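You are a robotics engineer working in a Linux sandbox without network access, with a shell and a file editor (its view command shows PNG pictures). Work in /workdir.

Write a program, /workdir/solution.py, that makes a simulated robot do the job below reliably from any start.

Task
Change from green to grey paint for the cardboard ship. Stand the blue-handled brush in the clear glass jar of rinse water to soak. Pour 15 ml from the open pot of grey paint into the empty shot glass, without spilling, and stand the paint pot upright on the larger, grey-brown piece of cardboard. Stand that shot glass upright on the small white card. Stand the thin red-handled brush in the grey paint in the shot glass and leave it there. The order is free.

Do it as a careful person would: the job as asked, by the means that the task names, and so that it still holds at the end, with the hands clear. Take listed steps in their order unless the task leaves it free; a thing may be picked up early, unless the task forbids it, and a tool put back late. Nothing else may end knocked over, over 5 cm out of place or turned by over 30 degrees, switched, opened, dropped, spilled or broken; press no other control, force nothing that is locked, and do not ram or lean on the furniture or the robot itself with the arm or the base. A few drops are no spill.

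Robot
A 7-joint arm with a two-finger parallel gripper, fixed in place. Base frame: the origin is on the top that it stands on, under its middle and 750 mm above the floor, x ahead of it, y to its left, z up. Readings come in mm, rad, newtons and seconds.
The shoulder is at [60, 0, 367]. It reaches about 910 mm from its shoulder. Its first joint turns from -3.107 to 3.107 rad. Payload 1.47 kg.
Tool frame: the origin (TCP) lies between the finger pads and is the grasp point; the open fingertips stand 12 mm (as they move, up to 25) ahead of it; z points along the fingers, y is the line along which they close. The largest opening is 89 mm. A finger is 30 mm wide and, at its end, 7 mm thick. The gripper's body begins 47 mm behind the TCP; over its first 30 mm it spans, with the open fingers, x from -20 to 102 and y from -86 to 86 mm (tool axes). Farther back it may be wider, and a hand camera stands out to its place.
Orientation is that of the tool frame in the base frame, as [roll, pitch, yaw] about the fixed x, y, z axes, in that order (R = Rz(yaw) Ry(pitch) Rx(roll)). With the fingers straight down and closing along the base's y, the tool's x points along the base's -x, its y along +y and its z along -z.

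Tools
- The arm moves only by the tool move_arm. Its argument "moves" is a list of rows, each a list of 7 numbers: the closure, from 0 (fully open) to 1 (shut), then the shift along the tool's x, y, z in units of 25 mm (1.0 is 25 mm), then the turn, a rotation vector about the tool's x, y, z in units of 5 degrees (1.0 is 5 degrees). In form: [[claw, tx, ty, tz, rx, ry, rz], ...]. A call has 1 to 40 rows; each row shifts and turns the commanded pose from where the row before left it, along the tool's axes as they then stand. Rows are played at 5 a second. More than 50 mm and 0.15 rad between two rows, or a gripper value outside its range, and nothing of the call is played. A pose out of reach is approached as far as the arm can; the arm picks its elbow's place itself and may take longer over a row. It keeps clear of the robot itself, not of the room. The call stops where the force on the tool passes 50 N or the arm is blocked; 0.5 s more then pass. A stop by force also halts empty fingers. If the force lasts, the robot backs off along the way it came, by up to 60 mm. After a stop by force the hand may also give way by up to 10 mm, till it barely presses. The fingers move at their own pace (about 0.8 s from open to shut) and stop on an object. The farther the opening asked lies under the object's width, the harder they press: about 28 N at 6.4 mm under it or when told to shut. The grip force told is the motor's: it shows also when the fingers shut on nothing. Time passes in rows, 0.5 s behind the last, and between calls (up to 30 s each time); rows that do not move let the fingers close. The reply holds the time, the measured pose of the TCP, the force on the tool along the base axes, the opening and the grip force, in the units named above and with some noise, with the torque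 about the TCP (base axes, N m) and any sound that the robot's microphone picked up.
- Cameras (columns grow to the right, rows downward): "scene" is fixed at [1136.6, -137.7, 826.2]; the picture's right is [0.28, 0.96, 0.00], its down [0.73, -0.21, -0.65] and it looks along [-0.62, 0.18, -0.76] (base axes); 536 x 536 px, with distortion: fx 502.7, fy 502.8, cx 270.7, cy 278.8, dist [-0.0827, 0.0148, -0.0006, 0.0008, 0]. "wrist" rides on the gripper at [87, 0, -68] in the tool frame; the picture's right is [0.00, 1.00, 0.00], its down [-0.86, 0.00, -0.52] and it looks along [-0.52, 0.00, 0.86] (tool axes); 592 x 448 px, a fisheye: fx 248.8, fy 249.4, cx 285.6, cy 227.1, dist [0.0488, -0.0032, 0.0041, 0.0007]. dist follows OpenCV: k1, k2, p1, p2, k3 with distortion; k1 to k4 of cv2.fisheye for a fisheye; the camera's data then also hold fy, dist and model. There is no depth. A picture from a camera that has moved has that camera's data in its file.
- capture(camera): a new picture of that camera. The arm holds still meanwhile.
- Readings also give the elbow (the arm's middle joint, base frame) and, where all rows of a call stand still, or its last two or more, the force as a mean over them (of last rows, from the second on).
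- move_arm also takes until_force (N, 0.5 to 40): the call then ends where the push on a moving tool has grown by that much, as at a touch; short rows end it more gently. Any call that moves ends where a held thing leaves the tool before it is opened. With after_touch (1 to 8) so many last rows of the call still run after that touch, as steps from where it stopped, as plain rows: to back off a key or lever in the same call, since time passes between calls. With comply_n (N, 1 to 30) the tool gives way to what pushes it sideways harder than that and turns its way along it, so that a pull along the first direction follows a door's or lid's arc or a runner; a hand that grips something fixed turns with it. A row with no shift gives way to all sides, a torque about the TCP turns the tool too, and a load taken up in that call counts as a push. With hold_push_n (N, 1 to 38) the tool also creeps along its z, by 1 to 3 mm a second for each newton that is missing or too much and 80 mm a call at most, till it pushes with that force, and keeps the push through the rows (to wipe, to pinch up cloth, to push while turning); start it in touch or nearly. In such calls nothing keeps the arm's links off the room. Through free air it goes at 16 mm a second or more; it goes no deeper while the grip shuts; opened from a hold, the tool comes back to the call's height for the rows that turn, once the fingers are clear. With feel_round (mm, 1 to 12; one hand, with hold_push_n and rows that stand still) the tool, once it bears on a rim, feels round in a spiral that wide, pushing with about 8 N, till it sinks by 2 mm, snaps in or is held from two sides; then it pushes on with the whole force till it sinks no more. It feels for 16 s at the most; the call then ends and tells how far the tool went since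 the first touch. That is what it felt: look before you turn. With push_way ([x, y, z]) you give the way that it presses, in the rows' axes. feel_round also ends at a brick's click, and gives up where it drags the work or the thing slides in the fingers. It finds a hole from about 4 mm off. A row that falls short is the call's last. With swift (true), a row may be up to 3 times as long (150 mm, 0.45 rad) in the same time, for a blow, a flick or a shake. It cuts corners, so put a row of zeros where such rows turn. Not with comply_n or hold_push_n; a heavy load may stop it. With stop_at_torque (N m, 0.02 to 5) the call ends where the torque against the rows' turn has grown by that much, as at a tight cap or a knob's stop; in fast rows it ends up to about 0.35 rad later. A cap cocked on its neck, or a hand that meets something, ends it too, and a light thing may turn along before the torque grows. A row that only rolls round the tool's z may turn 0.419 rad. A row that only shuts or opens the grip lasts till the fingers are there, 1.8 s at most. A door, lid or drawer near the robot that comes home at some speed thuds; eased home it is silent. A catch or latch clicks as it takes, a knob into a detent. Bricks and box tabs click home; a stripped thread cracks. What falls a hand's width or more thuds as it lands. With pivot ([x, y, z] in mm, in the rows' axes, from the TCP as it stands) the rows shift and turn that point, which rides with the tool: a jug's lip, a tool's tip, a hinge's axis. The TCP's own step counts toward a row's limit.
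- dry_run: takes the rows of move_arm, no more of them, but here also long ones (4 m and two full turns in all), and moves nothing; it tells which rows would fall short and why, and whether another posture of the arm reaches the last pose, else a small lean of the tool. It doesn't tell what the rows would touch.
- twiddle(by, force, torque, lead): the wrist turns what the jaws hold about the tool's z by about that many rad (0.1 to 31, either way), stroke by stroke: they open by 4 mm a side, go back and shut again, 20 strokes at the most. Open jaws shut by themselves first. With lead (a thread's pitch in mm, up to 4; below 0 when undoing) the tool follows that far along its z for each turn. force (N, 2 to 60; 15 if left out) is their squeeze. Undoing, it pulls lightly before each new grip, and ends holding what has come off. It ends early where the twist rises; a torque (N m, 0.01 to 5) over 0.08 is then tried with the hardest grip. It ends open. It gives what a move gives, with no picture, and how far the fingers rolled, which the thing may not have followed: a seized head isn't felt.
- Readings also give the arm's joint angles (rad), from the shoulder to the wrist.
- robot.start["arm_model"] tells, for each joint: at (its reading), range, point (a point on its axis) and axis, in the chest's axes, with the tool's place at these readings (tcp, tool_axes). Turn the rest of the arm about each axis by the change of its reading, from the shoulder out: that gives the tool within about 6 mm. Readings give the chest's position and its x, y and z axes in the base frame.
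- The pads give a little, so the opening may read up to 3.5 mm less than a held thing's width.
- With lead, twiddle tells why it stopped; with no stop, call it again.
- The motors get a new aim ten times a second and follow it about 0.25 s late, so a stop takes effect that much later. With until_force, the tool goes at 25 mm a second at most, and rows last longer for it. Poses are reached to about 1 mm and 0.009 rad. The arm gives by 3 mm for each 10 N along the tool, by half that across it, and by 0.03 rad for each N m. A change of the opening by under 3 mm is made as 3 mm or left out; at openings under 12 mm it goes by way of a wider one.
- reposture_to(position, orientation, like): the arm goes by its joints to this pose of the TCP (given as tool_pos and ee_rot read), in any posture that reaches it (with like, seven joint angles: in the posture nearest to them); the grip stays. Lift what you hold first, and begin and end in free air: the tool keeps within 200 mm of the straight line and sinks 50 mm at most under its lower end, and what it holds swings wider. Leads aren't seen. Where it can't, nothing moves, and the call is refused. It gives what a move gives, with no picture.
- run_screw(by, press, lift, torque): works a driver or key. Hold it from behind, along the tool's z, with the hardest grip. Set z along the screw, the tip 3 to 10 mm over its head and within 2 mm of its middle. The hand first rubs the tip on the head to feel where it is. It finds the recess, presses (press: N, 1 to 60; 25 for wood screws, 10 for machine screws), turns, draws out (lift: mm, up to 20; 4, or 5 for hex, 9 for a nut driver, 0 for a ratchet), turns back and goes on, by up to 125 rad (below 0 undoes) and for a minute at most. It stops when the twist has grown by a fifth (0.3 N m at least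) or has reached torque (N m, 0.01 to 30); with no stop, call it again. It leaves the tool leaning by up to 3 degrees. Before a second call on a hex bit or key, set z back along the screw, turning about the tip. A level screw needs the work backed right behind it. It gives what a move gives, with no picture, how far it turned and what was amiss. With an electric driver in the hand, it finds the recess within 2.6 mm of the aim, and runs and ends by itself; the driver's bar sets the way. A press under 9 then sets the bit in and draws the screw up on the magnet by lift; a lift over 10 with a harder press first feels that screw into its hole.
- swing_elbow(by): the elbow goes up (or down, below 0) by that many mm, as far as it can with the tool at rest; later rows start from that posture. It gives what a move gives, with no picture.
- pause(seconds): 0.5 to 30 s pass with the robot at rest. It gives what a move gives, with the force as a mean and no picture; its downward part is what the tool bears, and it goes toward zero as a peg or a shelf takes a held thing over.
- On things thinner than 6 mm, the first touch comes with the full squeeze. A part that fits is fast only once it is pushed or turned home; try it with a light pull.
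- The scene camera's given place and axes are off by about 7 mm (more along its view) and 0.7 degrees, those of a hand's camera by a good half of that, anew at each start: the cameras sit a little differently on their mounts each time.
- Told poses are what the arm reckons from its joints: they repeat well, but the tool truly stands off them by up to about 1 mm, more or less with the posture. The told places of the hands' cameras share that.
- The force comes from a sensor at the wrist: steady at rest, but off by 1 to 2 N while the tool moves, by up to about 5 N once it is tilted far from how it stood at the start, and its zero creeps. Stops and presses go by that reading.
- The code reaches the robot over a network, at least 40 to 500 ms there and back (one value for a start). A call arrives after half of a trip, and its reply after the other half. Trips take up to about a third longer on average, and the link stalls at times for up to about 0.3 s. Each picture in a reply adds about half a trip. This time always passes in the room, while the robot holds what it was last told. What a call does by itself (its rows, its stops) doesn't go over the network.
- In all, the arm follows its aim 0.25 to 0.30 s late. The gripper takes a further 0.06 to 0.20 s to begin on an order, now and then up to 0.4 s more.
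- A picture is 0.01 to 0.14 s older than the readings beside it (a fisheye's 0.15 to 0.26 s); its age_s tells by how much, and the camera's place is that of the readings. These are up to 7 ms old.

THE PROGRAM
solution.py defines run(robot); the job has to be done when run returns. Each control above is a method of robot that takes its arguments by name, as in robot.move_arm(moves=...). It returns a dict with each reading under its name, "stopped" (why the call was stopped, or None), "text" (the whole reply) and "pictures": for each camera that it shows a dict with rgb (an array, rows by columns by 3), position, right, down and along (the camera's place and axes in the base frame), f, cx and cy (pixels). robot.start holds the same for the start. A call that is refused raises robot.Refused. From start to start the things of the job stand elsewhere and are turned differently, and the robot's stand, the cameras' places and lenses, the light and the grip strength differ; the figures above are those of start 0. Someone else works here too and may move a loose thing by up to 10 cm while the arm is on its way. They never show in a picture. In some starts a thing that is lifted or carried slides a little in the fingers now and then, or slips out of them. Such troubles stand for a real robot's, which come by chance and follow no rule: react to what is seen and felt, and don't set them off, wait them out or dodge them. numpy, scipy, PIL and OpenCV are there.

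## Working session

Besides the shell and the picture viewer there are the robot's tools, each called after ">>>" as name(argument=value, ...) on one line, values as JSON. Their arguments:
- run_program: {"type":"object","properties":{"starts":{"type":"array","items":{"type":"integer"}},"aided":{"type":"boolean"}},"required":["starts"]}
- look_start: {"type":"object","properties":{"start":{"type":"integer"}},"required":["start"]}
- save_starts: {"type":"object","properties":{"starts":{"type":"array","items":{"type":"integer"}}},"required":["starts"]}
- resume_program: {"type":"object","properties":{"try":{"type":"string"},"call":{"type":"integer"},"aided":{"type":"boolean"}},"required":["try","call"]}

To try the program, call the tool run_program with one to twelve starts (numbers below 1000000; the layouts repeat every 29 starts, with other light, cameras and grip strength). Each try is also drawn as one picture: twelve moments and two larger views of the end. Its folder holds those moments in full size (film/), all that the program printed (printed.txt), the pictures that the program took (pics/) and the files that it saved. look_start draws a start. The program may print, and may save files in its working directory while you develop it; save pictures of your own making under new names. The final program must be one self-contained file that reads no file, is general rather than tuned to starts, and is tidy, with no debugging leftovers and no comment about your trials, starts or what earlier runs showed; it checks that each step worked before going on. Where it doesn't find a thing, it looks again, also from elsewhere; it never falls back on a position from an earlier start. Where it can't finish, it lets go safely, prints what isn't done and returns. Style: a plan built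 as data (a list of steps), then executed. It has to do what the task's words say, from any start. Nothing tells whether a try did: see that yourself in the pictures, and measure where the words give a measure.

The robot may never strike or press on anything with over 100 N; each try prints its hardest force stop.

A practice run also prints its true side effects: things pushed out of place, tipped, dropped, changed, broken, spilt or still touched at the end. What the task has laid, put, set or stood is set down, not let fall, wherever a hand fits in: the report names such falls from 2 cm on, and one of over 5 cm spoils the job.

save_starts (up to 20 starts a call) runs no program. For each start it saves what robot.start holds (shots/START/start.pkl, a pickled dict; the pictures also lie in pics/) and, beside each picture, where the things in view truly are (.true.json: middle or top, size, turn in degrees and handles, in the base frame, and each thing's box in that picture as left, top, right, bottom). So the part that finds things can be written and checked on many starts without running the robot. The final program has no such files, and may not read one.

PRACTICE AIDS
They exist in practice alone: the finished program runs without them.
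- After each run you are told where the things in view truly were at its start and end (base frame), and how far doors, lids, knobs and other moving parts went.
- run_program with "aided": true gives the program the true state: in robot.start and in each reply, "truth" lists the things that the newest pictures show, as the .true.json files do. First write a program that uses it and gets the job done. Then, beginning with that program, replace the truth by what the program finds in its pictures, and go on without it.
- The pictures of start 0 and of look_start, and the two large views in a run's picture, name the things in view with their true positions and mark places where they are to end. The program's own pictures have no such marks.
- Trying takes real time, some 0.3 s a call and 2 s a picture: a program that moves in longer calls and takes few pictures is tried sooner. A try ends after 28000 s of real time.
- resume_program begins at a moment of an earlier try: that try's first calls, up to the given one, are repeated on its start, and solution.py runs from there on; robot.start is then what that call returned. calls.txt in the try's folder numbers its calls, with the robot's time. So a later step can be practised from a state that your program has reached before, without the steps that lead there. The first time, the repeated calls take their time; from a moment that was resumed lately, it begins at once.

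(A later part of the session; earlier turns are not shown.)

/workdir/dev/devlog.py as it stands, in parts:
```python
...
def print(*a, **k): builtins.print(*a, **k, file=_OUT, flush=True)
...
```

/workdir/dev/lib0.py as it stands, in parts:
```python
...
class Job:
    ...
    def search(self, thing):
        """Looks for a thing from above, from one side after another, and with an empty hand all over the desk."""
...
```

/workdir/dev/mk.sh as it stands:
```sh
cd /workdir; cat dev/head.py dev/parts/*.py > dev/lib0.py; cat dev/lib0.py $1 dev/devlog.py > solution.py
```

```bash
cd /workdir/dev; python3 t_trace.py 032_start55 032_start61 032_start53| cut -c1-260; grep -v "poured\|spot shot" /workdir/runs/032_start55/dev.txt | cut -c1-150; ls /workdir/runs/032_start55; cat /workdir/runs/032_start55/printed.txt
```

```text
== 032_start55
   stop 78 143.3 the held thing left the tool; the commanded pose is now the measured one
   moved 78 143.3 reposture_to grey paint pot [392. 495. 136.] -81.0 -> [436. 625.  25.] -97.0 tilt 0 d 177.0 tcp [392. 496. 141.] 5.0 -> [443. 608. 139.] 124.0 last seen 77 w 5.3
   stop 193 386.1 the held thing left the tool; the commanded pose is now the measured one
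   moved 193 386.1 reposture_to round paint brush [263.  83. 121.] 69.0 -> [240.  70.   3.] 66.0 tilt 90 d 121.0 tcp [261.  73. 144.] 25.0 -> [254.  70. 220.] 100.0 last seen 192 w 0.0
== 032_start61
   moved 50 101.5 move_arm empty shot glass [522. 649.  25.] -90.0 -> [598. 602.  25.] -92.0 tilt 0 d 89.0 tcp [479. 586. 126.] 126.0 -> [501. 618.  78.] 65.0 last seen 48 w 80.1
== 032_start53
   slide 76 156.5 reposture_to grey paint pot [-5.4  0.5  1.4] -> [-8.1  1.4  0.1] w 42.4 z 299.8 tilt 3
   slide 82 166.6 reposture_to grey paint pot [-8.1  1.4  0.1] -> [-11.    0.4  -2.5] w 42.4 z 300.0 tilt 7
   slide 128 263.2 reposture_to flat paint brush [-16.2  -0.6  21.1] -> [-18.2  -1.2  21.9] w 7.1 z 179.9 tilt 0
   slide 130 270.4 move_arm flat paint brush [-18.2  -1.2  21.9] -> [-20.    0.2  23.2] w 7.1 z 265.5 tilt 81
   moved 150 309.6 move_arm round paint brush [231. -81.   3.] 96.0 -> [231. -17.   3.] 97.0 tilt 0 d 64.0 tcp [ 285. -107.  144.] 154.0 -> [232. -90.  33.] 31.0 last seen 148 w 20.4
   slide 205 400.1 move_arm round paint brush [-4.7 -1.  26.8] -> [-5.9  1.4 27.1] w 5.6 z 135.1 tilt 78
find the things on the desk
  scores [0.71, 0.61, 0.48, 0.68, 0.59, np.float64(0.68), np.float64(0.8)]
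pour 15 ml of grey paint into the shot glass
  way 1 60 [ 0.9  0.8  0.   1.8 -0.  -0.1 -0. ] route 100 3 0 0.02
  grip 42.9 [-0.4 -0.  -0.1] inhand [-1.3  0.3 -2.4] tilt 0 vs 0 0
  seat [-1.2  0.  -1.5] 0.28 42.9 inhand [ 0.3  0.  -0.7] tilt 0 vs 0
  way 3 56 [ 0.3  0.4  0.   2.4 -1.8 -0.7  0.5] route 140 4 0   refused it found no way there; nothing moved
0.31
  seat [-1.2  0.  -1.5] 0.31 42.9 inhand [ 0.6 -0.1 -0.8] tilt 0 vs 0
  touch True [ 0.   0.4 -0.9] inhand [ 0.6  0.2 -0.6] tilt 0 vs 0
  way 1 32 [ 0.4  0.8  0.   2.1 -1.5 -0.7  0.4] route 140 4 0 0.04
  spot grey paint pot 0.59 4.1 err [0.3 2. ]
  spot grey paint pot 0.69 0.2 err [0.4 1.8]
  grip 43.3 [-0.4 -0.2  0. ] inhand [-1.3  0.1 -1.3] tilt 0 vs 0 0
  seat [-0.3  0.  -0.3] 0.29 43.3 inhand [-0.3 -0.4 -0.3] tilt 0 vs 0
  way 7 37 [ 1.5  0.4 -0.   2.2 -1.   0.9  2.5] route 140 4 0   [stop] 78 the held thing left the tool; the commanded pose is now the measured one
  the load has slipped out of the fingers
  way 14 99 [ 1.2  0.6 -0.   1.9 -0.7  0.4  1.2] route 100 3 0 0.01
  spot grey paint pot 0.51 18.5 err [2.1 0.6]
  way 1 67 [ 0.8  0.8  0.   1.9 -0.8 -0.5  0.4] route 100 3 0 0.04
  spot grey paint pot 0.46 2.3 err [0.5 2.2]
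  spot grey paint pot 0.6 1.2 err [0.5 1. ]
  grip 42.9 [0.2 0.  0.1] inhand [-1.7 -0.  -1.6] tilt 0 vs 0 0
  seat [-0.6  0.  -0.6] 0.3 42.9 inhand [-0.4  0.1 -1.3] tilt 0 vs 0
  way 8 36 [ 1.4  0.6 -0.   1.9 -0.7  1.2  2.5] route 140 4 0 0.01
  seat [-0.3  0.  -0.3] 0.27 42.9 inhand [-1.   0.3 -1. ] tilt 0 vs 0
  seat [ 0.   0.  -0.9] 0.26 42.9 inhand [-1.1  0.2 -0.6] tilt 35 vs 35
  seat [ 0.   0.  -0.9] 0.26 42.9 inhand [-1.1  0.2 -0.3] tilt 35 vs 35
  seat [-0.3  0.  -0.9] 0.25 42.9 inhand [-0.1  0.1 -0.5] tilt 35 vs 35
  seat [-0.3  0.  -0.9] 0.27 42.9 inhand [-2.   0.1 -0.7] tilt 35 vs 35
  seat [-0.3  0.  -0.9] 0.27 42.9 inhand [-1.1  0.3 -0.2] tilt 35 vs 35
  seat [ 0.   0.  -0.3] 0.27 42.9 inhand [-1.6 -0.3 -1.2] tilt 35 vs 35
stand the paint pot on the cardboard
  way 5 67 [ 1.7  0.4 -0.   2.2 -0.8  1.1  2.5] route 140 5 0 0.02
  seat [-0.6  0.  -0.3] 0.26 42.9 inhand [-0.1 -0.4 -1.1] tilt 0 vs 0
  spot cardboard 0.76 7.8 err [ 2.9 -2.2]
  touch True [ 0.2 -0.2 -0.8] inhand [-0.9 -0.1 -0.7] tilt 0 vs 0
  spot grey paint pot 0.61 0.5 err [ 1.6 -0.4]
  spot cardboard 0.52 2.6 err [1.9 0.2]
  inside -44.3
stand the shot glass on the white card
  way 5 27 [ 0.3  0.5  0.   2.4 -1.7 -0.7  0.4] route 100 4 0 0.01
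  grip 42.9 [-0.3 -0.  -0.1] inhand [-1.4  0.1 -2.5] tilt 0 vs 0 0
  seat [-1.5  0.  -1.8] 0.26 42.9 inhand [ 0.4  0.1 -0.9] tilt 0 vs 0
  way 1 73 [ 1.   0.8  0.   1.7 -0.  -0.   0. ] route 140 4 0 0.01
  seat [-2.7  0.  -2.1] 0.25 42.6 inhand [ 1.5  0.8 -1. ] tilt 1 vs 0
  spot white card 0.78 1.8 err [2.1 0.8]
  touch True [ 0.4  0.3 -2. ] inhand [ 1.4  0.5 -1.5] tilt 1 vs 0
  spot white card 0.36 1.8 err [ 0.9 -0.5]
  inside -34.4
stand the blue brush in the rinse jar
  way 1 54 [ 0.7  0.3 -0.   2.3 -0.   0.6 -0.2] route 100 3 0 0.03
  spot blue brush 0.96 2.6 err [1.3 0.7]
  touch True [-0.4 -0.2  0.5] 21.7
  grip 7.2 [0.4 0.3 0.1] inhand [-2.6 -0.1  0.1] tilt 0 vs 0 0
  seat [ 0.7  0.  -3.2] 0.23 7.2 inhand [-2.8  0.7  0.7] tilt 0 vs 1
  way 6 23 [ 0.9  0.9 -0.   1.8  1.8 -1.5 -0.5] route 420 13 0   refused it found no way there; nothing moved
0.01
  seat [-0.6 -1.2 -1.7] 0.21 7.2 inhand [-2.3  0.6  1.1] tilt 80 vs 79
  spot rinse jar 0.65 2.6 err [ 2.4 -3.1]
  seat [-0.7 -1.2  0. ] 0.19 7.2 inhand [-2.4  0.3  1.4] tilt 81 vs 79
  touch True [0.4 0.6 0.7] inhand [-1.5  0.4  0.9] tilt 81 vs 78
  touch [-1.8 -0.6 -0.2] inhand [-1.7 -0.2  0.7] tilt 70 vs 65
  stands [6.02 0.9 ] 1.0 16
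stand the red brush in the shot glass
  way 39 25 [ 0.4 -0.3 -0.1  3.   0.   0.6  2.2] route 260 8 0 0.01
  spot red brush 0.86 7.5 err [-1.7 -3.9]
  touch True [0.  0.3 1.5] 19.8
  grip 6.1 [0.2 0.  0.5] inhand [-4.2  0.   0.5] tilt 0 vs 0 0
  seat [-2.   0.  -1.2] 0.22 6.1 inhand [-1.4  0.1  0.6] tilt 0 vs 1
  way 2 40 [ 1.3  1.  -0.   1.8  0.4 -1.1 -0.1] route 300 9 0   [stop] 193 the held thing left the tool; the commanded pose is now the measured one
  the load has slipped out of the fingers
  way 26 31 [ 1.4  0.1 -0.   2.4 -0.4  1.3  2.8] route 300 9 0 0.08
  spot red brush 0.93 123.0 err [ 0. -6.]
  way 41 26 [ 0.3 -0.3 -0.1  3.   0.   0.6  2.2] route 260 8 0 0.03
  spot red brush 0.94 2.9 err [-1.8 -4.3]
  touch True [-0.2 -0.9  1.6] 20.1
  grip 6.1 [-0.1  1.3  0.7] inhand [-2.1  0.1  0.7] tilt 88 vs 0 0
  seat [-0.7  0.  -1.1] 0.24 6.1 inhand [-2.1 -0.1  1.1] tilt 88 vs 1
  way 3 39 [ 0.7  1.   0.   1.8 -0.4 -1.1  0.1] route 380 11 0   refused it found no way there; nothing moved
  refused it found no way there; nothing moved
  refused it found no way there; nothing moved
  refused it found no way there; nothing moved
  refused it found no way there; nothing moved
0.01
  seat [0.7 0.  0. ] 0.23 6.1 inhand [-2.8  0.6  0.5] tilt 90 vs 79
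  seat [1.3 0.  0. ] 0.26 6.1 inhand [-3.  -1.   0.8] tilt 90 vs 78
  touch True [0.8 0.6 1.7] inhand [-2.7 -0.2  0.4] tilt 90 vs 78
  touch [-0.7 -0.5  0.4] inhand [-2.8  0.   0.4] tilt 90 vs 59
  stands [0.99 0.8 ] 1.0 16
take the hand away
  way 14 99 [ 1.  -0.3 -0.   2.4  0.   0.8 -0. ] route 100 3 0 0.0
calls.txt
dev.txt
film
film.png
log.pkl
pics
printed.txt
solution.py
the load has slipped out of the fingers | the load has slipped out of the fingers | About 14.5 ml of grey paint were poured.
cpu 100 calls 237 pics 52
```

View /workdir/runs/032_start55/film.png

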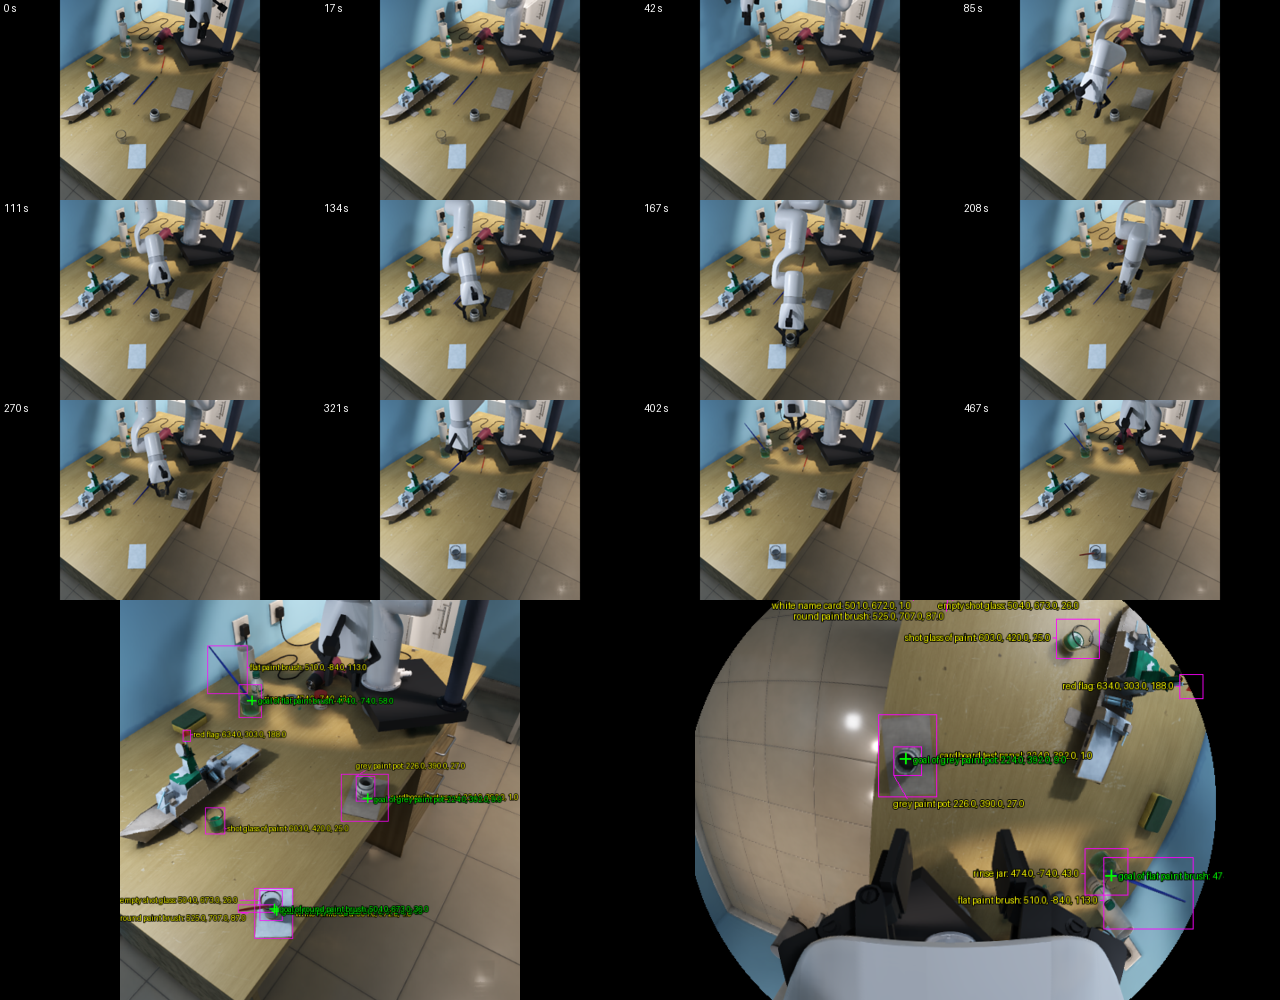

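```bash
cd /workdir/dev; python3 t_trace.py 025 026 031 | grep -v "slide" | cut -c1-200 | grep -B1 -A2 "stop "; sed -n 74,80p /workdir/runs/032_start55/calls.txt | cut -c1-200
```

```text
   moved 182 384.1 move_arm cardboard test panel [342.  10.   1.] 179.0 -> [337.  10.   1.] 179.0 tilt 0 d 5.0 tcp [263.  45.  28.] 91.0 -> [262.  45.  28.] 92.0 last seen 181 w 4.0
   stop 183 385.2 stopped in row 3: the held thing left the tool; the commanded pose is now the measured one
== 025_start44
== 025_start47
   stop 146 301.1 stopped in row 4: the held thing left the tool; the commanded pose is now the measured one
== 025_start50
== 025_start54
--
== 026_start34
   stop 173 313.4 stopped in row 7: the held thing left the tool; the commanded pose is now the measured one
== 026_start35
== 026_start37
--
== 026_start40
   stop 122 239.6 the held thing left the tool; the commanded pose is now the measured one
   moved 122 239.6 reposture_to empty shot glass [587.  92.  50.] 109.0 -> [653.  78.  19.] 71.0 tilt 84 d 74.0 tcp [587.  92.  65.] 15.0 -> [595. 104. 153.] 104.0 last seen 120 w 0.0
   moved 194 340.6 move_arm empty shot glass [642.  61.  39.] 81.0 -> [649.  55.  19.] 80.0 tilt 84 d 22.0 tcp [666.  57.  65.] 36.0 -> [667.  57.  65.] 36.0 last seen 193 w 80.0
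--
== 031_start40
   stop 163 368.4 the held thing left the tool; the commanded pose is now the measured one
   moved 163 368.4 reposture_to flat paint brush [791.  32.  27.] -86.0 -> [786.  44.   4.] -82.0 tilt 2 d 26.0 tcp [788.  47.  50.] 27.0 -> [788.  47. 141.] 115.0 last seen 162 w 0.0
   stop 164 368.9 stopped in row 1: the held thing left the tool; the commanded pose is now the measured one
== 031_start42
== 031_start43
== 031_start45
   stop 55 100.4 stopped in row 11: the held thing left the tool; the commanded pose is now the measured one
   moved 55 100.4 move_arm grey paint pot [680.  -6.  50.] -141.0 -> [674.  12.  25.] -136.0 tilt 0 d 31.0 tcp [680.  -6.  55.] 5.0 -> [680.  -6. 141.] 91.0 last seen 53 w 25.6
   moved 75 139.3 move_arm grey paint pot [674.  12.  50.] -136.0 -> [685.  15.  27.] -138.0 tilt 5 d 26.0 tcp [674.  12.  55.] 5.0 -> [674.  11. 140.] 90.0 last seen 73 w 41.2
   stop 76 140.0 the held thing left the tool; the commanded pose is now the measured one
   moved 76 140.0 reposture_to grey paint pot [685.  15.  27.] -138.0 -> [692.  15.  25.] -138.0 tilt 0 d 7.0 tcp [674.  11. 140.] 114.0 -> [674.  11. 140.] 114.0 last seen 75 w 0.0
   moved 146 306.4 move_arm flat paint brush [ 637. -110.    4.] -7.0 -> [667. -57.   4.] 8.0 tilt 0 d 61.0 tcp [ 637. -110.  144.] 141.0 -> [ 638. -109.   33.] 29.0 last seen 144 w 21.6
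== 031_start46
   stop 198 419.2 stopped in row 7: the held thing left the tool; the commanded pose is now the measured one
== 031_start48
   moved 136 293.7 move_arm flat paint brush [634.  67.   4.] -86.0 -> [589.  33.   4.] -100.0 tilt 0 d 56.0 tcp [632.  82. 145.] 142.0 -> [632.  81.  33.] 33.0 last seen 134 w 21.8
74 136.0 s move_arm
75 137.5 s move_arm
76 137.7 s capture
77 141.4 s move_arm
78 143.3 s reposture_to
79 144.4 s move_arm
80 146.6 s move_arm
```

>>> run_program(starts=[45,55], aided=true)

```text
start 45: the program ran to its end; ended at 321 s after 171 calls; force stops 0; side effects: none; picture: runs/033_start45/film.png
truly, at the start (base frame, mm): flat paint brush middle [637.0, -110.0, 4.0], turned -7.0 degrees; rinse jar middle [368.0, -327.0, 43.0], turned -2.0 degrees; grey paint pot middle [680.0, -6.0, 25.0], turned -142.0 degrees; empty shot glass middle [612.0, 91.0, 25.0], turned 77.0 degrees; cardboard test panel middle [380.0, 50.0, 1.0], turned 166.0 degrees; white name card middle [879.0, 74.0, 1.0], turned 60.0 degrees; round paint brush middle [513.0, 31.0, 3.0], turned -105.0 degrees; green paint bottle cap middle [315.0, -410.0, 100.0], turned 180.0 degrees; red paint pot cap middle [235.0, -210.0, 48.0], turned 180.0 degrees; green paint bottle middle [315.0, -410.0, 52.0], turned 180.0 degrees; grey paint pot cap middle [250.0, -320.0, 6.0], turned -180.0 degrees; red paint pot middle [235.0, -210.0, 25.0], turned 180.0 degrees; brush pot middle [225.0, -530.0, 63.0], turned -180.0 degrees; hair dryer middle [77.0, -236.0, 28.0], turned 180.0 degrees; dryer switch middle [34.0, -215.0, 50.0], slid to -0.0 (shut 0.0, open 22.0); hair dryer mains plug middle [110.0, -638.0, 130.0], turned 180.0 degrees
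truly, at the end (base frame, mm): flat paint brush middle [404.0, -339.0, 114.0], turned 165.0 degrees; rinse jar middle [368.0, -327.0, 43.0], turned -2.0 degrees; grey paint pot middle [378.0, 48.0, 27.0], turned -103.0 degrees; empty shot glass middle [877.0, 73.0, 26.0], turned 46.0 degrees; cardboard test panel middle [380.0, 50.0, 1.0], turned 166.0 degrees; white name card middle [879.0, 74.0, 1.0], turned 60.0 degrees; round paint brush middle [916.0, 77.0, 88.0], turned -174.0 degrees; red flag middle [762.0, -234.0, 188.0], turned 174.0 degrees; red paint pot cap middle [235.0, -210.0, 48.0], turned 180.0 degrees
truly, parts that move: dryer switch slides from 0 (shut) to 22 (open) mm: -0 at the start, -0 to -0 on the way, -0 at the end; gun turret turns from 0 (shut) to 70 (open) degrees: 45 at the start, 45 to 45 on the way, 45 at the end
About 14.3 ml of grey paint were poured.
cpu 79 calls 171 pics 40

start 55: the program ran to its end; ended at 384 s after 195 calls; force stops 0; side effects: none; picture: runs/033_start55/film.png
truly, at the start (base frame, mm): flat paint brush middle [397.0, 286.0, 4.0], turned -130.0 degrees; rinse jar middle [474.0, -74.0, 43.0], turned -51.0 degrees; grey paint pot middle [392.0, 494.0, 25.0], turned -81.0 degrees; empty shot glass middle [552.0, 586.0, 25.0], turned -16.0 degrees; cardboard test panel middle [224.0, 392.0, 1.0], turned 60.0 degrees; white name card middle [501.0, 672.0, 1.0], turned 79.0 degrees; round paint brush middle [257.0, 81.0, 3.0], turned 69.0 degrees
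truly, at the end (base frame, mm): flat paint brush middle [511.0, -83.0, 113.0], turned 169.0 degrees; rinse jar middle [474.0, -74.0, 43.0], turned -51.0 degrees; grey paint pot middle [226.0, 393.0, 27.0], turned -169.0 degrees; empty shot glass middle [503.0, 672.0, 26.0], turned -17.0 degrees; cardboard test panel middle [224.0, 392.0, 1.0], turned 60.0 degrees; white name card middle [501.0, 672.0, 1.0], turned 79.0 degrees; round paint brush middle [524.0, 706.0, 87.0], turned -124.0 degrees; red flag middle [634.0, 303.0, 188.0], turned -141.0 degrees; shot glass of paint middle [603.0, 420.0, 25.0], turned -135.0 degrees
truly, parts that move: gun turret turns from 0 (shut) to 70 (open) degrees: 45 at the start, 45 to 45 on the way, 45 at the end; dryer switch slides from 0 (shut) to 22 (open) mm: -0 at the start, -0 to -0 on the way, -0 at the end; glue gun switch slides from 0 (shut) to 12 (open) mm: 0 at the start, 0 to 0 on the way, 0 at the end; glue gun trigger slides from 0 (shut) to 11 (open) mm: -0 at the start, -0 to -0 on the way, -0 at the end
About 14.3 ml of grey paint were poured.
cpu 86 calls 194 pics 45
```

```bash
cd /workdir; printf 'def run(robot):\n    robot.pause(seconds=1)\n' > solution.py
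```

```text
(no output)
```

>>> resume_program(try="031_start45", call=78)

```text
start 45: the program ran to its end; ended at 145 s after 1 calls; force stops 0; side effects: grey pot was dropped, not set down; picture: runs/034_start45/film.png
truly, at the start (base frame, mm): flat paint brush middle [637.0, -110.0, 4.0], turned -7.0 degrees; rinse jar middle [368.0, -327.0, 43.0], turned -2.0 degrees; grey paint pot middle [680.0, -6.0, 25.0], turned -142.0 degrees; empty shot glass middle [612.0, 91.0, 25.0], turned 77.0 degrees; cardboard test panel middle [380.0, 50.0, 1.0], turned 166.0 degrees; white name card middle [879.0, 74.0, 1.0], turned 60.0 degrees; round paint brush middle [513.0, 31.0, 3.0], turned -105.0 degrees; green paint bottle cap middle [315.0, -410.0, 100.0], turned 180.0 degrees; red paint pot cap middle [235.0, -210.0, 48.0], turned 180.0 degrees; green paint bottle middle [315.0, -410.0, 52.0], turned 180.0 degrees; grey paint pot cap middle [250.0, -320.0, 6.0], turned -180.0 degrees; red paint pot middle [235.0, -210.0, 25.0], turned 180.0 degrees; brush pot middle [225.0, -530.0, 63.0], turned -180.0 degrees; hair dryer middle [77.0, -236.0, 28.0], turned 180.0 degrees; dryer switch middle [34.0, -215.0, 50.0], slid to -0.0 (shut 0.0, open 22.0); hair dryer mains plug middle [110.0, -638.0, 130.0], turned 180.0 degrees
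truly, at the end (base frame, mm): flat paint brush middle [637.0, -110.0, 4.0], turned -7.0 degrees; rinse jar middle [368.0, -327.0, 43.0], turned -2.0 degrees; grey paint pot middle [692.0, 15.0, 25.0], turned -138.0 degrees; empty shot glass middle [612.0, 91.0, 25.0], turned 77.0 degrees; cardboard test panel middle [380.0, 50.0, 1.0], turned 166.0 degrees; white name card middle [879.0, 74.0, 1.0], turned 60.0 degrees; round paint brush middle [513.0, 31.0, 3.0], turned -105.0 degrees; shot glass of paint middle [824.0, -129.0, 25.0], turned 180.0 degrees; red flag middle [762.0, -234.0, 188.0], turned 174.0 degrees; cardboard ship middle [784.0, -235.0, 93.0], turned 174.0 degrees; gun turret middle [868.0, -232.0, 99.0], turned to 45.0 degrees (shut 0.0, open 70.0)
truly, parts that move: dryer switch slides from 0 (shut) to 22 (open) mm: -0 at the start, -0 to -0 on the way, -0 at the end; gun turret turns from 0 (shut) to 70 (open) degrees: 45 at the start, 45 to 45 on the way, 45 at the end
```

>>> resume_program(try="032_start55", call=80)

```text
start 55: the program ran to its end; ended at 148 s after 1 calls; force stops 0; side effects: grey pot was dropped, not set down; picture: runs/035_start55/film.png
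truly, at the start (base frame, mm): flat paint brush middle [397.0, 286.0, 4.0], turned -130.0 degrees; rinse jar middle [474.0, -74.0, 43.0], turned -51.0 degrees; grey paint pot middle [392.0, 494.0, 25.0], turned -81.0 degrees; empty shot glass middle [552.0, 586.0, 25.0], turned -16.0 degrees; cardboard test panel middle [224.0, 392.0, 1.0], turned 60.0 degrees; white name card middle [501.0, 672.0, 1.0], turned 79.0 degrees; round paint brush middle [257.0, 81.0, 3.0], turned 69.0 degrees
truly, at the end (base frame, mm): grey paint pot middle [459.0, 636.0, 25.0], turned -95.0 degrees; empty shot glass middle [330.0, 376.0, 25.0], turned 29.0 degrees; cardboard test panel middle [224.0, 392.0, 1.0], turned 60.0 degrees; white name card middle [518.0, 678.0, 1.0], turned 91.0 degrees; round paint brush middle [257.0, 81.0, 3.0], turned 69.0 degrees; shot glass of paint middle [603.0, 420.0, 25.0], turned -135.0 degrees; gun turret middle [707.0, 379.0, 99.0], turned to 45.0 degrees (shut 0.0, open 70.0); red flag middle [634.0, 303.0, 188.0], turned -141.0 degrees; cardboard ship middle [650.0, 318.0, 93.0], turned -141.0 degrees
truly, parts that move: gun turret turns from 0 (shut) to 70 (open) degrees: 45 at the start, 45 to 45 on the way, 45 at the end
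```

```bash
cd /workdir/dev; sh mk.sh; wc -l ../solution.py
```

```text
1646 ../solution.py
```

```bash
cd /workdir; printf 'def run(robot):\n    robot.pause(seconds=1)\n' > solution.py; tail -n1 runs/031_start45/calls.txt runs/031_start40/calls.txt
```

```text
==> runs/031_start45/calls.txt <==
213 431.3 s move_arm

==> runs/031_start40/calls.txt <==
322 675.7 s move_arm
```

>>> resume_program(try="031_start45", call=213)

```text
start 45: the program ran to its end; ended at 434 s after 1 calls; force stops 0; side effects: none; picture: runs/036_start45/film.png
truly, at the start (base frame, mm): flat paint brush middle [637.0, -110.0, 4.0], turned -7.0 degrees; rinse jar middle [368.0, -327.0, 43.0], turned -2.0 degrees; grey paint pot middle [680.0, -6.0, 25.0], turned -142.0 degrees; empty shot glass middle [612.0, 91.0, 25.0], turned 77.0 degrees; cardboard test panel middle [380.0, 50.0, 1.0], turned 166.0 degrees; white name card middle [879.0, 74.0, 1.0], turned 60.0 degrees; round paint brush middle [513.0, 31.0, 3.0], turned -105.0 degrees; green paint bottle cap middle [315.0, -410.0, 100.0], turned 180.0 degrees; red paint pot cap middle [235.0, -210.0, 48.0], turned 180.0 degrees; green paint bottle middle [315.0, -410.0, 52.0], turned 180.0 degrees; grey paint pot cap middle [250.0, -320.0, 6.0], turned -180.0 degrees; red paint pot middle [235.0, -210.0, 25.0], turned 180.0 degrees; brush pot middle [225.0, -530.0, 63.0], turned -180.0 degrees; hair dryer middle [77.0, -236.0, 28.0], turned 180.0 degrees; dryer switch middle [34.0, -215.0, 50.0], slid to -0.0 (shut 0.0, open 22.0); hair dryer mains plug middle [110.0, -638.0, 130.0], turned 180.0 degrees
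truly, at the end (base frame, mm): flat paint brush middle [404.0, -338.0, 114.0], turned 166.0 degrees; rinse jar middle [368.0, -327.0, 43.0], turned -2.0 degrees; grey paint pot middle [382.0, 52.0, 27.0], turned -106.0 degrees; empty shot glass middle [870.0, 72.0, 26.0], turned 28.0 degrees; cardboard test panel middle [380.0, 50.0, 1.0], turned 166.0 degrees; white name card middle [879.0, 74.0, 1.0], turned 60.0 degrees; round paint brush middle [909.0, 72.0, 87.0], turned -179.0 degrees; red flag middle [762.0, -234.0, 188.0], turned 174.0 degrees; red paint pot cap middle [235.0, -210.0, 48.0], turned 180.0 degrees
truly, parts that move: dryer switch slides from 0 (shut) to 22 (open) mm: -0 at the start, -0 to -0 on the way, -0 at the end; gun turret turns from 0 (shut) to 70 (open) degrees: 45 at the start, 45 to 45 on the way, 45 at the end
```

```bash
cd /workdir/dev; sh mk.sh; wc -l ../solution.py
```

```text
1646 ../solution.py
```

```bash
cd /workdir/dev; python3 t_trace.py 020 021 022 023 024 025 026 031 032 033 | grep "moved\|==" | awk '/==/{r=$2;next}{print r,$0}' | python3 -c "
import sys,re
for l in sys.stdin:
    m=re.search(r'^(\S+)\s+moved (\d+) \S+ (\S+) (.*?) \[(.*?)\].*? d ([\d.]+) tcp \[.*?\] ([\d.]+) -> \[.*?\] ([\d.]+).* w ([\d.]+)',l)
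    if m and float(m[6])>25: print(m[1],m[2],m[3][:4],m[4],'z',m[5].split()[2],'d',m[6],m[7],'->',m[8],'w',m[9])
"
```

```text
020_start24 118 repo round paint brush z 29. d 27.0 65.0 -> 76.0 w 0.0
021_start10 34 move empty shot glass z 25. d 58.0 132.0 -> 73.0 w 80.0
021_start10 36 move empty shot glass z 25. d 42.0 68.0 -> 112.0 w 80.0
021_start10 66 repo grey paint pot z 50. d 26.0 5.0 -> 103.0 w 4.5
021_start10 166 repo round paint brush z 28. d 28.0 25.0 -> 152.0 w 0.0
021_start12 98 move flat paint brush z 4. d 71.0 141.0 -> 31.0 w 23.6
021_start24 121 move round paint brush z 3. d 84.0 159.0 -> 69.0 w 24.1
021_start26 157 move round paint brush z 3. d 52.0 146.0 -> 31.0 w 23.9
021_start26 198 move empty shot glass z 26. d 28.0 303.0 -> 171.0 w 4.8
021_start26 211 move empty shot glass z 26. d 187.0 314.0 -> 170.0 w 4.8
021_start26 213 move empty shot glass z -145. d 61133.0 353.0 -> 308.0 w 4.8
021_start26 216 move round paint brush z 69. d 1052.0 65.0 -> 65.0 w 49.6
022_start26 80 move empty shot glass z 25. d 40.0 71.0 -> 70.0 w 42.4
022_start26 82 move empty shot glass z 58. d 38.0 49.0 -> 64.0 w 42.4
022_start26 84 repo empty shot glass z 86. d 243.0 48.0 -> 257.0 w 42.4
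022_start26 85 repo empty shot glass z 329. d 160.0 48.0 -> 176.0 w 42.4
022_start26 86 repo empty shot glass z 489. d 172.0 49.0 -> 148.0 w 42.4
022_start26 87 repo empty shot glass z 489. d 63.0 49.0 -> 41.0 w 42.4
022_start26 88 repo empty shot glass z 490. d 28.0 48.0 -> 29.0 w 42.4
022_start26 89 repo empty shot glass z 491. d 40.0 49.0 -> 81.0 w 42.4
022_start26 90 repo empty shot glass z 489. d 44.0 49.0 -> 93.0 w 42.4
022_start26 91 repo empty shot glass z 488. d 212.0 50.0 -> 220.0 w 42.4
022_start26 92 repo empty shot glass z 488. d 199.0 50.0 -> 193.0 w 42.4
022_start26 93 repo empty shot glass z 289. d 165.0 50.0 -> 161.0 w 42.4
022_start26 95 repo empty shot glass z 124. d 44.0 50.0 -> 74.0 w 42.4
022_start26 96 repo empty shot glass z 168. d 47.0 50.0 -> 96.0 w 42.4
022_start26 97 repo empty shot glass z 169. d 44.0 50.0 -> 59.0 w 42.4
022_start26 99 repo empty shot glass z 125. d 84.0 50.0 -> 108.0 w 42.4
022_start26 100 repo empty shot glass z 209. d 53.0 50.0 -> 102.0 w 42.4
022_start26 101 repo empty shot glass z 207. d 83.0 50.0 -> 86.0 w 42.4
022_start26 103 repo empty shot glass z 124. d 124.0 50.0 -> 144.0 w 42.4
022_start26 104 repo empty shot glass z 248. d 120.0 51.0 -> 141.0 w 42.4
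022_start26 105 repo empty shot glass z 368. d 68.0 50.0 -> 117.0 w 42.4
022_start26 106 repo empty shot glass z 368. d 243.0 50.0 -> 236.0 w 42.4
022_start26 109 repo empty shot glass z 125. d 164.0 50.0 -> 182.0 w 42.4
022_start26 110 repo empty shot glass z 289. d 119.0 50.0 -> 139.0 w 42.4
022_start26 111 repo empty shot glass z 408. d 35.0 50.0 -> 65.0 w 42.4
022_start26 112 repo empty shot glass z 408. d 160.0 50.0 -> 157.0 w 42.4
022_start26 113 repo empty shot glass z 248. d 125.0 50.0 -> 123.0 w 42.4
022_start26 115 repo empty shot glass z 123. d 85.0 50.0 -> 109.0 w 42.4
022_start26 116 repo empty shot glass z 208. d 121.0 50.0 -> 141.0 w 42.4
022_start26 117 repo empty shot glass z 329. d 226.0 50.0 -> 221.0 w 42.4
022_start26 118 repo empty shot glass z 328. d 69.0 50.0 -> 67.0 w 42.4
022_start26 119 repo empty shot glass z 328. d 62.0 50.0 -> 68.0 w 42.4
022_start26 120 move empty shot glass z 328. d 279.0 50.0 -> 272.0 w 42.4
022_start26 121 repo empty shot glass z 322. d 40.0 50.0 -> 86.0 w 42.4
022_start26 122 repo empty shot glass z 328. d 40.0 51.0 -> 57.0 w 42.4
022_start26 123 repo empty shot glass z 288. d 40.0 50.0 -> 56.0 w 42.4
022_start26 124 repo empty shot glass z 248. d 40.0 51.0 -> 57.0 w 42.4
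022_start26 125 repo empty shot glass z 208. d 83.0 51.0 -> 86.0 w 42.4
022_start26 127 repo empty shot glass z 125. d 83.0 51.0 -> 108.0 w 42.4
022_start26 128 repo empty shot glass z 208. d 40.0 50.0 -> 71.0 w 42.4
022_start26 129 repo empty shot glass z 248. d 41.0 51.0 -> 72.0 w 42.4
022_start26 130 repo empty shot glass z 289. d 63.0 50.0 -> 27.0 w 42.4
022_start26 131 repo empty shot glass z 288. d 154.0 50.0 -> 202.0 w 42.4
022_start26 132 repo empty shot glass z 288. d 159.0 50.0 -> 154.0 w 42.4
022_start26 134 repo empty shot glass z 129. d 39.0 50.0 -> 71.0 w 42.4
022_start26 135 repo empty shot glass z 168. d 126.0 50.0 -> 100.0 w 42.4
022_start26 136 repo empty shot glass z 168. d 44.0 50.0 -> 58.0 w 42.4
022_start26 138 repo empty shot glass z 124. d 84.0 50.0 -> 107.0 w 42.4
022_start26 139 repo empty shot glass z 208. d 151.0 50.0 -> 113.0 w 42.4
022_start26 140 repo empty shot glass z 208. d 84.0 51.0 -> 87.0 w 42.4
022_start26 143 repo empty shot glass z 124. d 124.0 50.0 -> 145.0 w 42.4
022_start26 144 repo empty shot glass z 248. d 121.0 50.0 -> 141.0 w 42.4
022_start26 145 repo empty shot glass z 369. d 129.0 50.0 -> 97.0 w 42.4
022_start26 146 repo empty shot glass z 368. d 27.0 51.0 -> 62.0 w 42.4
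022_start26 147 repo empty shot glass z 368. d 141.0 51.0 -> 149.0 w 42.4
022_start26 148 repo empty shot glass z 368. d 121.0 51.0 -> 119.0 w 42.4
022_start26 149 repo empty shot glass z 247. d 124.0 50.0 -> 122.0 w 42.4
022_start26 151 repo empty shot glass z 123. d 86.0 50.0 -> 85.0 w 42.4
022_start26 153 repo empty shot glass z 125. d 83.0 51.0 -> 108.0 w 42.4
022_start26 154 repo empty shot glass z 208. d 120.0 50.0 -> 141.0 w 42.4
022_start26 155 repo empty shot glass z 328. d 49.0 51.0 -> 67.0 w 42.4
022_start26 156 move empty shot glass z 324. d 262.0 50.0 -> 227.0 w 42.4
022_start26 157 repo empty shot glass z 322. d 66.0 51.0 -> 76.0 w 42.4
022_start26 158 repo empty shot glass z 328. d 108.0 51.0 -> 128.0 w 42.4
022_start26 159 repo empty shot glass z 328. d 76.0 51.0 -> 89.0 w 42.4
022_start26 160 repo empty shot glass z 328. d 257.0 51.0 -> 223.0 w 42.4
022_start26 161 repo empty shot glass z 327. d 120.0 50.0 -> 118.0 w 42.4
022_start26 162 repo empty shot glass z 207. d 82.0 50.0 -> 86.0 w 42.4
022_start26 164 repo empty shot glass z 125. d 82.0 50.0 -> 107.0 w 42.4
022_start26 165 repo empty shot glass z 207. d 49.0 51.0 -> 95.0 w 42.4
022_start26 166 repo empty shot glass z 207. d 84.0 51.0 -> 86.0 w 42.4
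022_start26 169 repo empty shot glass z 124. d 84.0 50.0 -> 108.0 w 42.4
022_start26 170 repo empty shot glass z 208. d 47.0 51.0 -> 93.0 w 42.4
022_start26 171 repo empty shot glass z 208. d 84.0 51.0 -> 86.0 w 42.4
022_start26 173 repo empty shot glass z 124. d 123.0 50.0 -> 144.0 w 42.4
022_start26 174 repo empty shot glass z 247. d 107.0 51.0 -> 64.0 w 42.4
022_start26 175 repo empty shot glass z 248. d 124.0 51.0 -> 123.0 w 42.4
022_start26 177 repo empty shot glass z 124. d 84.0 50.0 -> 108.0 w 42.4
022_start26 178 repo empty shot glass z 208. d 46.0 51.0 -> 93.0 w 42.4
022_start26 179 repo empty shot glass z 208. d 84.0 50.0 -> 86.0 w 42.4
022_start26 181 repo empty shot glass z 124. d 84.0 50.0 -> 108.0 w 42.4
022_start26 182 repo empty shot glass z 208. d 55.0 51.0 -> 18.0 w 42.4
022_start26 183 repo empty shot glass z 208. d 84.0 51.0 -> 87.0 w 42.4
022_start26 186 repo empty shot glass z 124. d 84.0 51.0 -> 109.0 w 42.4
022_start26 187 repo empty shot glass z 208. d 44.0 50.0 -> 91.0 w 42.4
022_start26 188 repo empty shot glass z 208. d 84.0 51.0 -> 87.0 w 42.4
022_start26 190 repo empty shot glass z 124. d 124.0 51.0 -> 144.0 w 42.4
022_start26 191 repo empty shot glass z 248. d 170.0 50.0 -> 129.0 w 42.4
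022_start26 192 repo empty shot glass z 249. d 244.0 51.0 -> 17.0 w 42.4
022_start8 151 move round paint brush z 3. d 96.0 164.0 -> 44.0 w 23.9
023_start13 95 move flat paint brush z 4. d 70.0 142.0 -> 33.0 w 23.9
023_start16 92 move flat paint brush z 4. d 66.0 142.0 -> 34.0 w 24.5
023_start2 142 repo round paint brush z 196. d 465.0 26.0 -> 306.0 w 0.0
023_start6 154 repo round paint brush z 198. d 200.0 23.0 -> 87.0 w 0.0
024_start0 47 move empty shot glass z 25. d 51.0 135.0 -> 73.0 w 79.9
024_start10 165 move flat paint brush z 4. d 70.0 142.0 -> 32.0 w 24.5
024_start10 189 repo flat paint brush z 223. d 106.0 26.0 -> 80.0 w 0.0
024_start10 190 repo flat paint brush z 127. d 51.0 185.0 -> 185.0 w 0.0
024_start24 107 move flat paint brush z 4. d 71.0 141.0 -> 33.0 w 23.8
024_start6 187 repo round paint brush z 171. d 198.0 92.0 -> 91.0 w 0.0
025_start33 142 move round paint brush z 3. d 83.0 142.0 -> 31.0 w 23.7
025_start36 161 move round paint brush z 3. d 87.0 143.0 -> 31.0 w 24.0
026_start31 134 move flat paint brush z 4. d 78.0 141.0 -> 34.0 w 21.8
026_start31 189 move round paint brush z 99. d 88.0 25.0 -> 25.0 w 49.9
026_start32 132 move flat paint brush z 4. d 50.0 142.0 -> 32.0 w 22.1
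026_start37 238 move round paint brush z 3. d 69.0 172.0 -> 37.0 w 19.8
026_start39 134 move flat paint brush z 4. d 53.0 142.0 -> 33.0 w 21.5
026_start40 122 repo empty shot glass z 50. d 74.0 15.0 -> 104.0 w 0.0
031_start31 134 move flat paint brush z 4. d 55.0 141.0 -> 33.0 w 21.4
031_start40 163 repo flat paint brush z 27. d 26.0 27.0 -> 115.0 w 0.0
031_start45 55 move grey paint pot z 50. d 31.0 5.0 -> 91.0 w 25.6
031_start45 75 move grey paint pot z 50. d 26.0 5.0 -> 90.0 w 41.2
031_start45 146 move flat paint brush z 4. d 61.0 141.0 -> 29.0 w 21.6
031_start48 136 move flat paint brush z 4. d 56.0 142.0 -> 33.0 w 21.8
031_start48 187 repo shot glass of paint z 25. d 65.0 287.0 -> 248.0 w 6.1
031_start48 187 repo gun turret z 99. d 147.0 229.0 -> 270.0 w 6.1
031_start48 187 repo cardboard ship z 93. d 154.0 171.0 -> 295.0 w 6.1
031_start48 191 move red flag z 188. d 155.0 372.0 -> 404.0 w 6.1
032_start48 167 move round paint brush z 3. d 72.0 144.0 -> 36.0 w 19.5
032_start53 150 move round paint brush z 3. d 64.0 154.0 -> 31.0 w 20.4
032_start55 78 repo grey paint pot z 136. d 177.0 5.0 -> 124.0 w 5.3
032_start55 193 repo round paint brush z 121. d 121.0 25.0 -> 100.0 w 0.0
032_start61 50 move empty shot glass z 25. d 89.0 126.0 -> 65.0 w 80.1
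```

```bash
cd /workdir; printf 'def run(robot):\n    robot.pause(seconds=1)\n' > solution.py; tail -qn1 runs/023_start6/calls.txt runs/024_start6/calls.txt runs/024_start10/calls.txt runs/023_start2/calls.txt; cat runs/023_start6/printed.txt runs/024_start6/printed.txt runs/024_start10/printed.txt runs/023_start2/printed.txt | cut -c1-250
```

```text
182 366.3 s reposture_to
223 409.2 s move_arm
206 397.1 s move_arm
201 376.0 s reposture_to
the arm stopped short (stopped in row 4: the held thing left the tool; the commanded pose is now the measured one) | the arm was stopped (the held thing left the tool; the commanded pose is now the measured one) | Done, with about 14.3 ml of paint in
cpu 90 calls 182 pics 50
the grey paint pot has slid in the fingers | the load has slipped out of the fingers | Done, with about 15.8 ml of paint in the shot glass.
cpu 108 calls 223 pics 50
the grey paint pot has slid in the fingers | the fingers did not close on the blue brush | the load has slipped out of the fingers | NOT DONE: stand the blue brush in the rinse jar | NOT DONE: stand the red brush in the shot glass | NOT DONE: take th
cpu 112 calls 206 pics 44
the arm was stopped (the held thing left the tool; the commanded pose is now the measured one) | the arm stopped short (out of reach) | the arm stopped short (out of reach) | the arm stopped short (out of reach) | the arm stopped short (out of reach)
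cpu 94 calls 201 pics 57
```

>>> resume_program(try="024_start6", call=223)

```text
start 6: the program ran to its end; ended at 416 s after 1 calls; force stops 0; side effects: brush round was dropped, not set down; picture: runs/037_start6/film.png
truly, at the start (base frame, mm): flat paint brush middle [530.0, 274.0, 4.0], turned -35.0 degrees; rinse jar middle [465.0, 113.0, 43.0], turned 28.0 degrees; grey paint pot middle [334.0, 494.0, 25.0], turned 174.0 degrees; empty shot glass middle [570.0, 545.0, 25.0], turned 78.0 degrees; cardboard test panel middle [206.0, 340.0, 1.0], turned 144.0 degrees; white name card middle [441.0, 600.0, 1.0], turned -46.0 degrees; round paint brush middle [287.0, 187.0, 3.0], turned -115.0 degrees; red paint pot cap middle [350.0, 53.0, 48.0], turned -135.0 degrees; red paint pot middle [350.0, 53.0, 25.0], turned -135.0 degrees; red flag middle [740.0, 409.0, 188.0], turned -140.0 degrees
truly, at the end (base frame, mm): flat paint brush middle [502.0, 120.0, 113.0], turned -165.0 degrees; rinse jar middle [465.0, 113.0, 43.0], turned 28.0 degrees; grey paint pot middle [210.0, 336.0, 27.0], turned -78.0 degrees; empty shot glass middle [442.0, 602.0, 26.0], turned 71.0 degrees; cardboard test panel middle [206.0, 340.0, 1.0], turned 144.0 degrees; white name card middle [441.0, 600.0, 1.0], turned -46.0 degrees; round paint brush middle [506.0, 545.0, 3.0], turned -113.0 degrees; red paint pot cap middle [350.0, 53.0, 48.0], turned -135.0 degrees; red paint pot middle [350.0, 53.0, 25.0], turned -135.0 degrees
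truly, parts that move: dryer switch slides from 0 (shut) to 22 (open) mm: -0 at the start, -0 to -0 on the way, -0 at the end; glue gun switch slides from 0 (shut) to 12 (open) mm: 0 at the start, 0 to 0 on the way, 0 at the end; glue gun trigger slides from 0 (shut) to 11 (open) mm: -0 at the start, -0 to -0 on the way, -0 at the end; gun turret turns from 0 (shut) to 70 (open) degrees: 45 at the start, 45 to 45 on the way, 45 at the end; top desk drawer slides from 0 (shut) to 360 (open) mm: 0 at the start, 0 to 0 on the way, 0 at the end
```

```bash
cd /workdir/dev; sh mk.sh; wc -l ../solution.py
```

```text
1646 ../solution.py
```

```bash
cd /workdir; printf 'def run(robot):\n    robot.pause(seconds=1)\n' > solution.py
```

```text
(no output)
```

>>> resume_program(try="023_start6", call=182)

```text
start 6: the program ran to its end; ended at 368 s after 1 calls; force stops 0; side effects: none; picture: runs/038_start6/film.png
truly, at the start (base frame, mm): flat paint brush middle [530.0, 274.0, 4.0], turned -35.0 degrees; rinse jar middle [465.0, 113.0, 43.0], turned 28.0 degrees; grey paint pot middle [334.0, 494.0, 25.0], turned 174.0 degrees; empty shot glass middle [570.0, 545.0, 25.0], turned 78.0 degrees; cardboard test panel middle [206.0, 340.0, 1.0], turned 144.0 degrees; white name card middle [441.0, 600.0, 1.0], turned -46.0 degrees; round paint brush middle [287.0, 187.0, 3.0], turned -115.0 degrees; red paint pot cap middle [350.0, 53.0, 48.0], turned -135.0 degrees; red paint pot middle [350.0, 53.0, 25.0], turned -135.0 degrees; red flag middle [740.0, 409.0, 188.0], turned -140.0 degrees
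truly, at the end (base frame, mm): flat paint brush middle [503.0, 116.0, 112.0], turned -172.0 degrees; rinse jar middle [465.0, 113.0, 43.0], turned 28.0 degrees; grey paint pot middle [201.0, 343.0, 27.0], turned -78.0 degrees; empty shot glass middle [444.0, 602.0, 26.0], turned 78.0 degrees; cardboard test panel middle [206.0, 340.0, 1.0], turned 144.0 degrees; white name card middle [441.0, 600.0, 1.0], turned -46.0 degrees; round paint brush middle [466.0, 636.0, 88.0], turned -123.0 degrees; red paint pot cap middle [350.0, 53.0, 48.0], turned -135.0 degrees; red paint pot middle [350.0, 53.0, 25.0], turned -135.0 degrees
truly, parts that move: dryer switch slides from 0 (shut) to 22 (open) mm: -0 at the start, -0 to -0 on the way, -0 at the end; glue gun switch slides from 0 (shut) to 12 (open) mm: 0 at the start, 0 to 0 on the way, 0 at the end; glue gun trigger slides from 0 (shut) to 11 (open) mm: -0 at the start, -0 to -0 on the way, -0 at the end; gun turret turns from 0 (shut) to 70 (open) degrees: 45 at the start, 45 to 45 on the way, 45 at the end; top desk drawer slides from 0 (shut) to 360 (open) mm: 0 at the start, 0 to 0 on the way, 0 at the end
```

```bash
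cd /workdir/dev; sh mk.sh; python3 t_trace.py 023_start6 | cut -c1-230
```

```text
== 023_start6
   slide 62 118.4 reposture_to grey paint pot [-5.1  0.4  2.1] -> [-9.8  0.3  2.1] w 42.4 z 130.4 tilt 5
   slide 69 138.3 move_arm grey paint pot [-9.8  0.3  2.1] -> [-9.3  0.1  4.6] w 42.4 z 92.2 tilt 31
   slide 79 167.3 reposture_to grey paint pot [-9.3  0.1  4.6] -> [-10.9   0.6   3.2] w 42.4 z 179.0 tilt 7
   stop 138 284.6 stopped in row 4: the held thing left the tool; the commanded pose is now the measured one
   stop 154 313.9 the held thing left the tool; the commanded pose is now the measured one
   moved 154 313.9 reposture_to round paint brush [289. 186. 198.] -115.0 -> [304. 226.   3.] -118.0 tilt 1 d 200.0 tcp [292. 192. 220.] 23.0 -> [316. 268. 212.] 87.0 last seen 153 w 0.0
```

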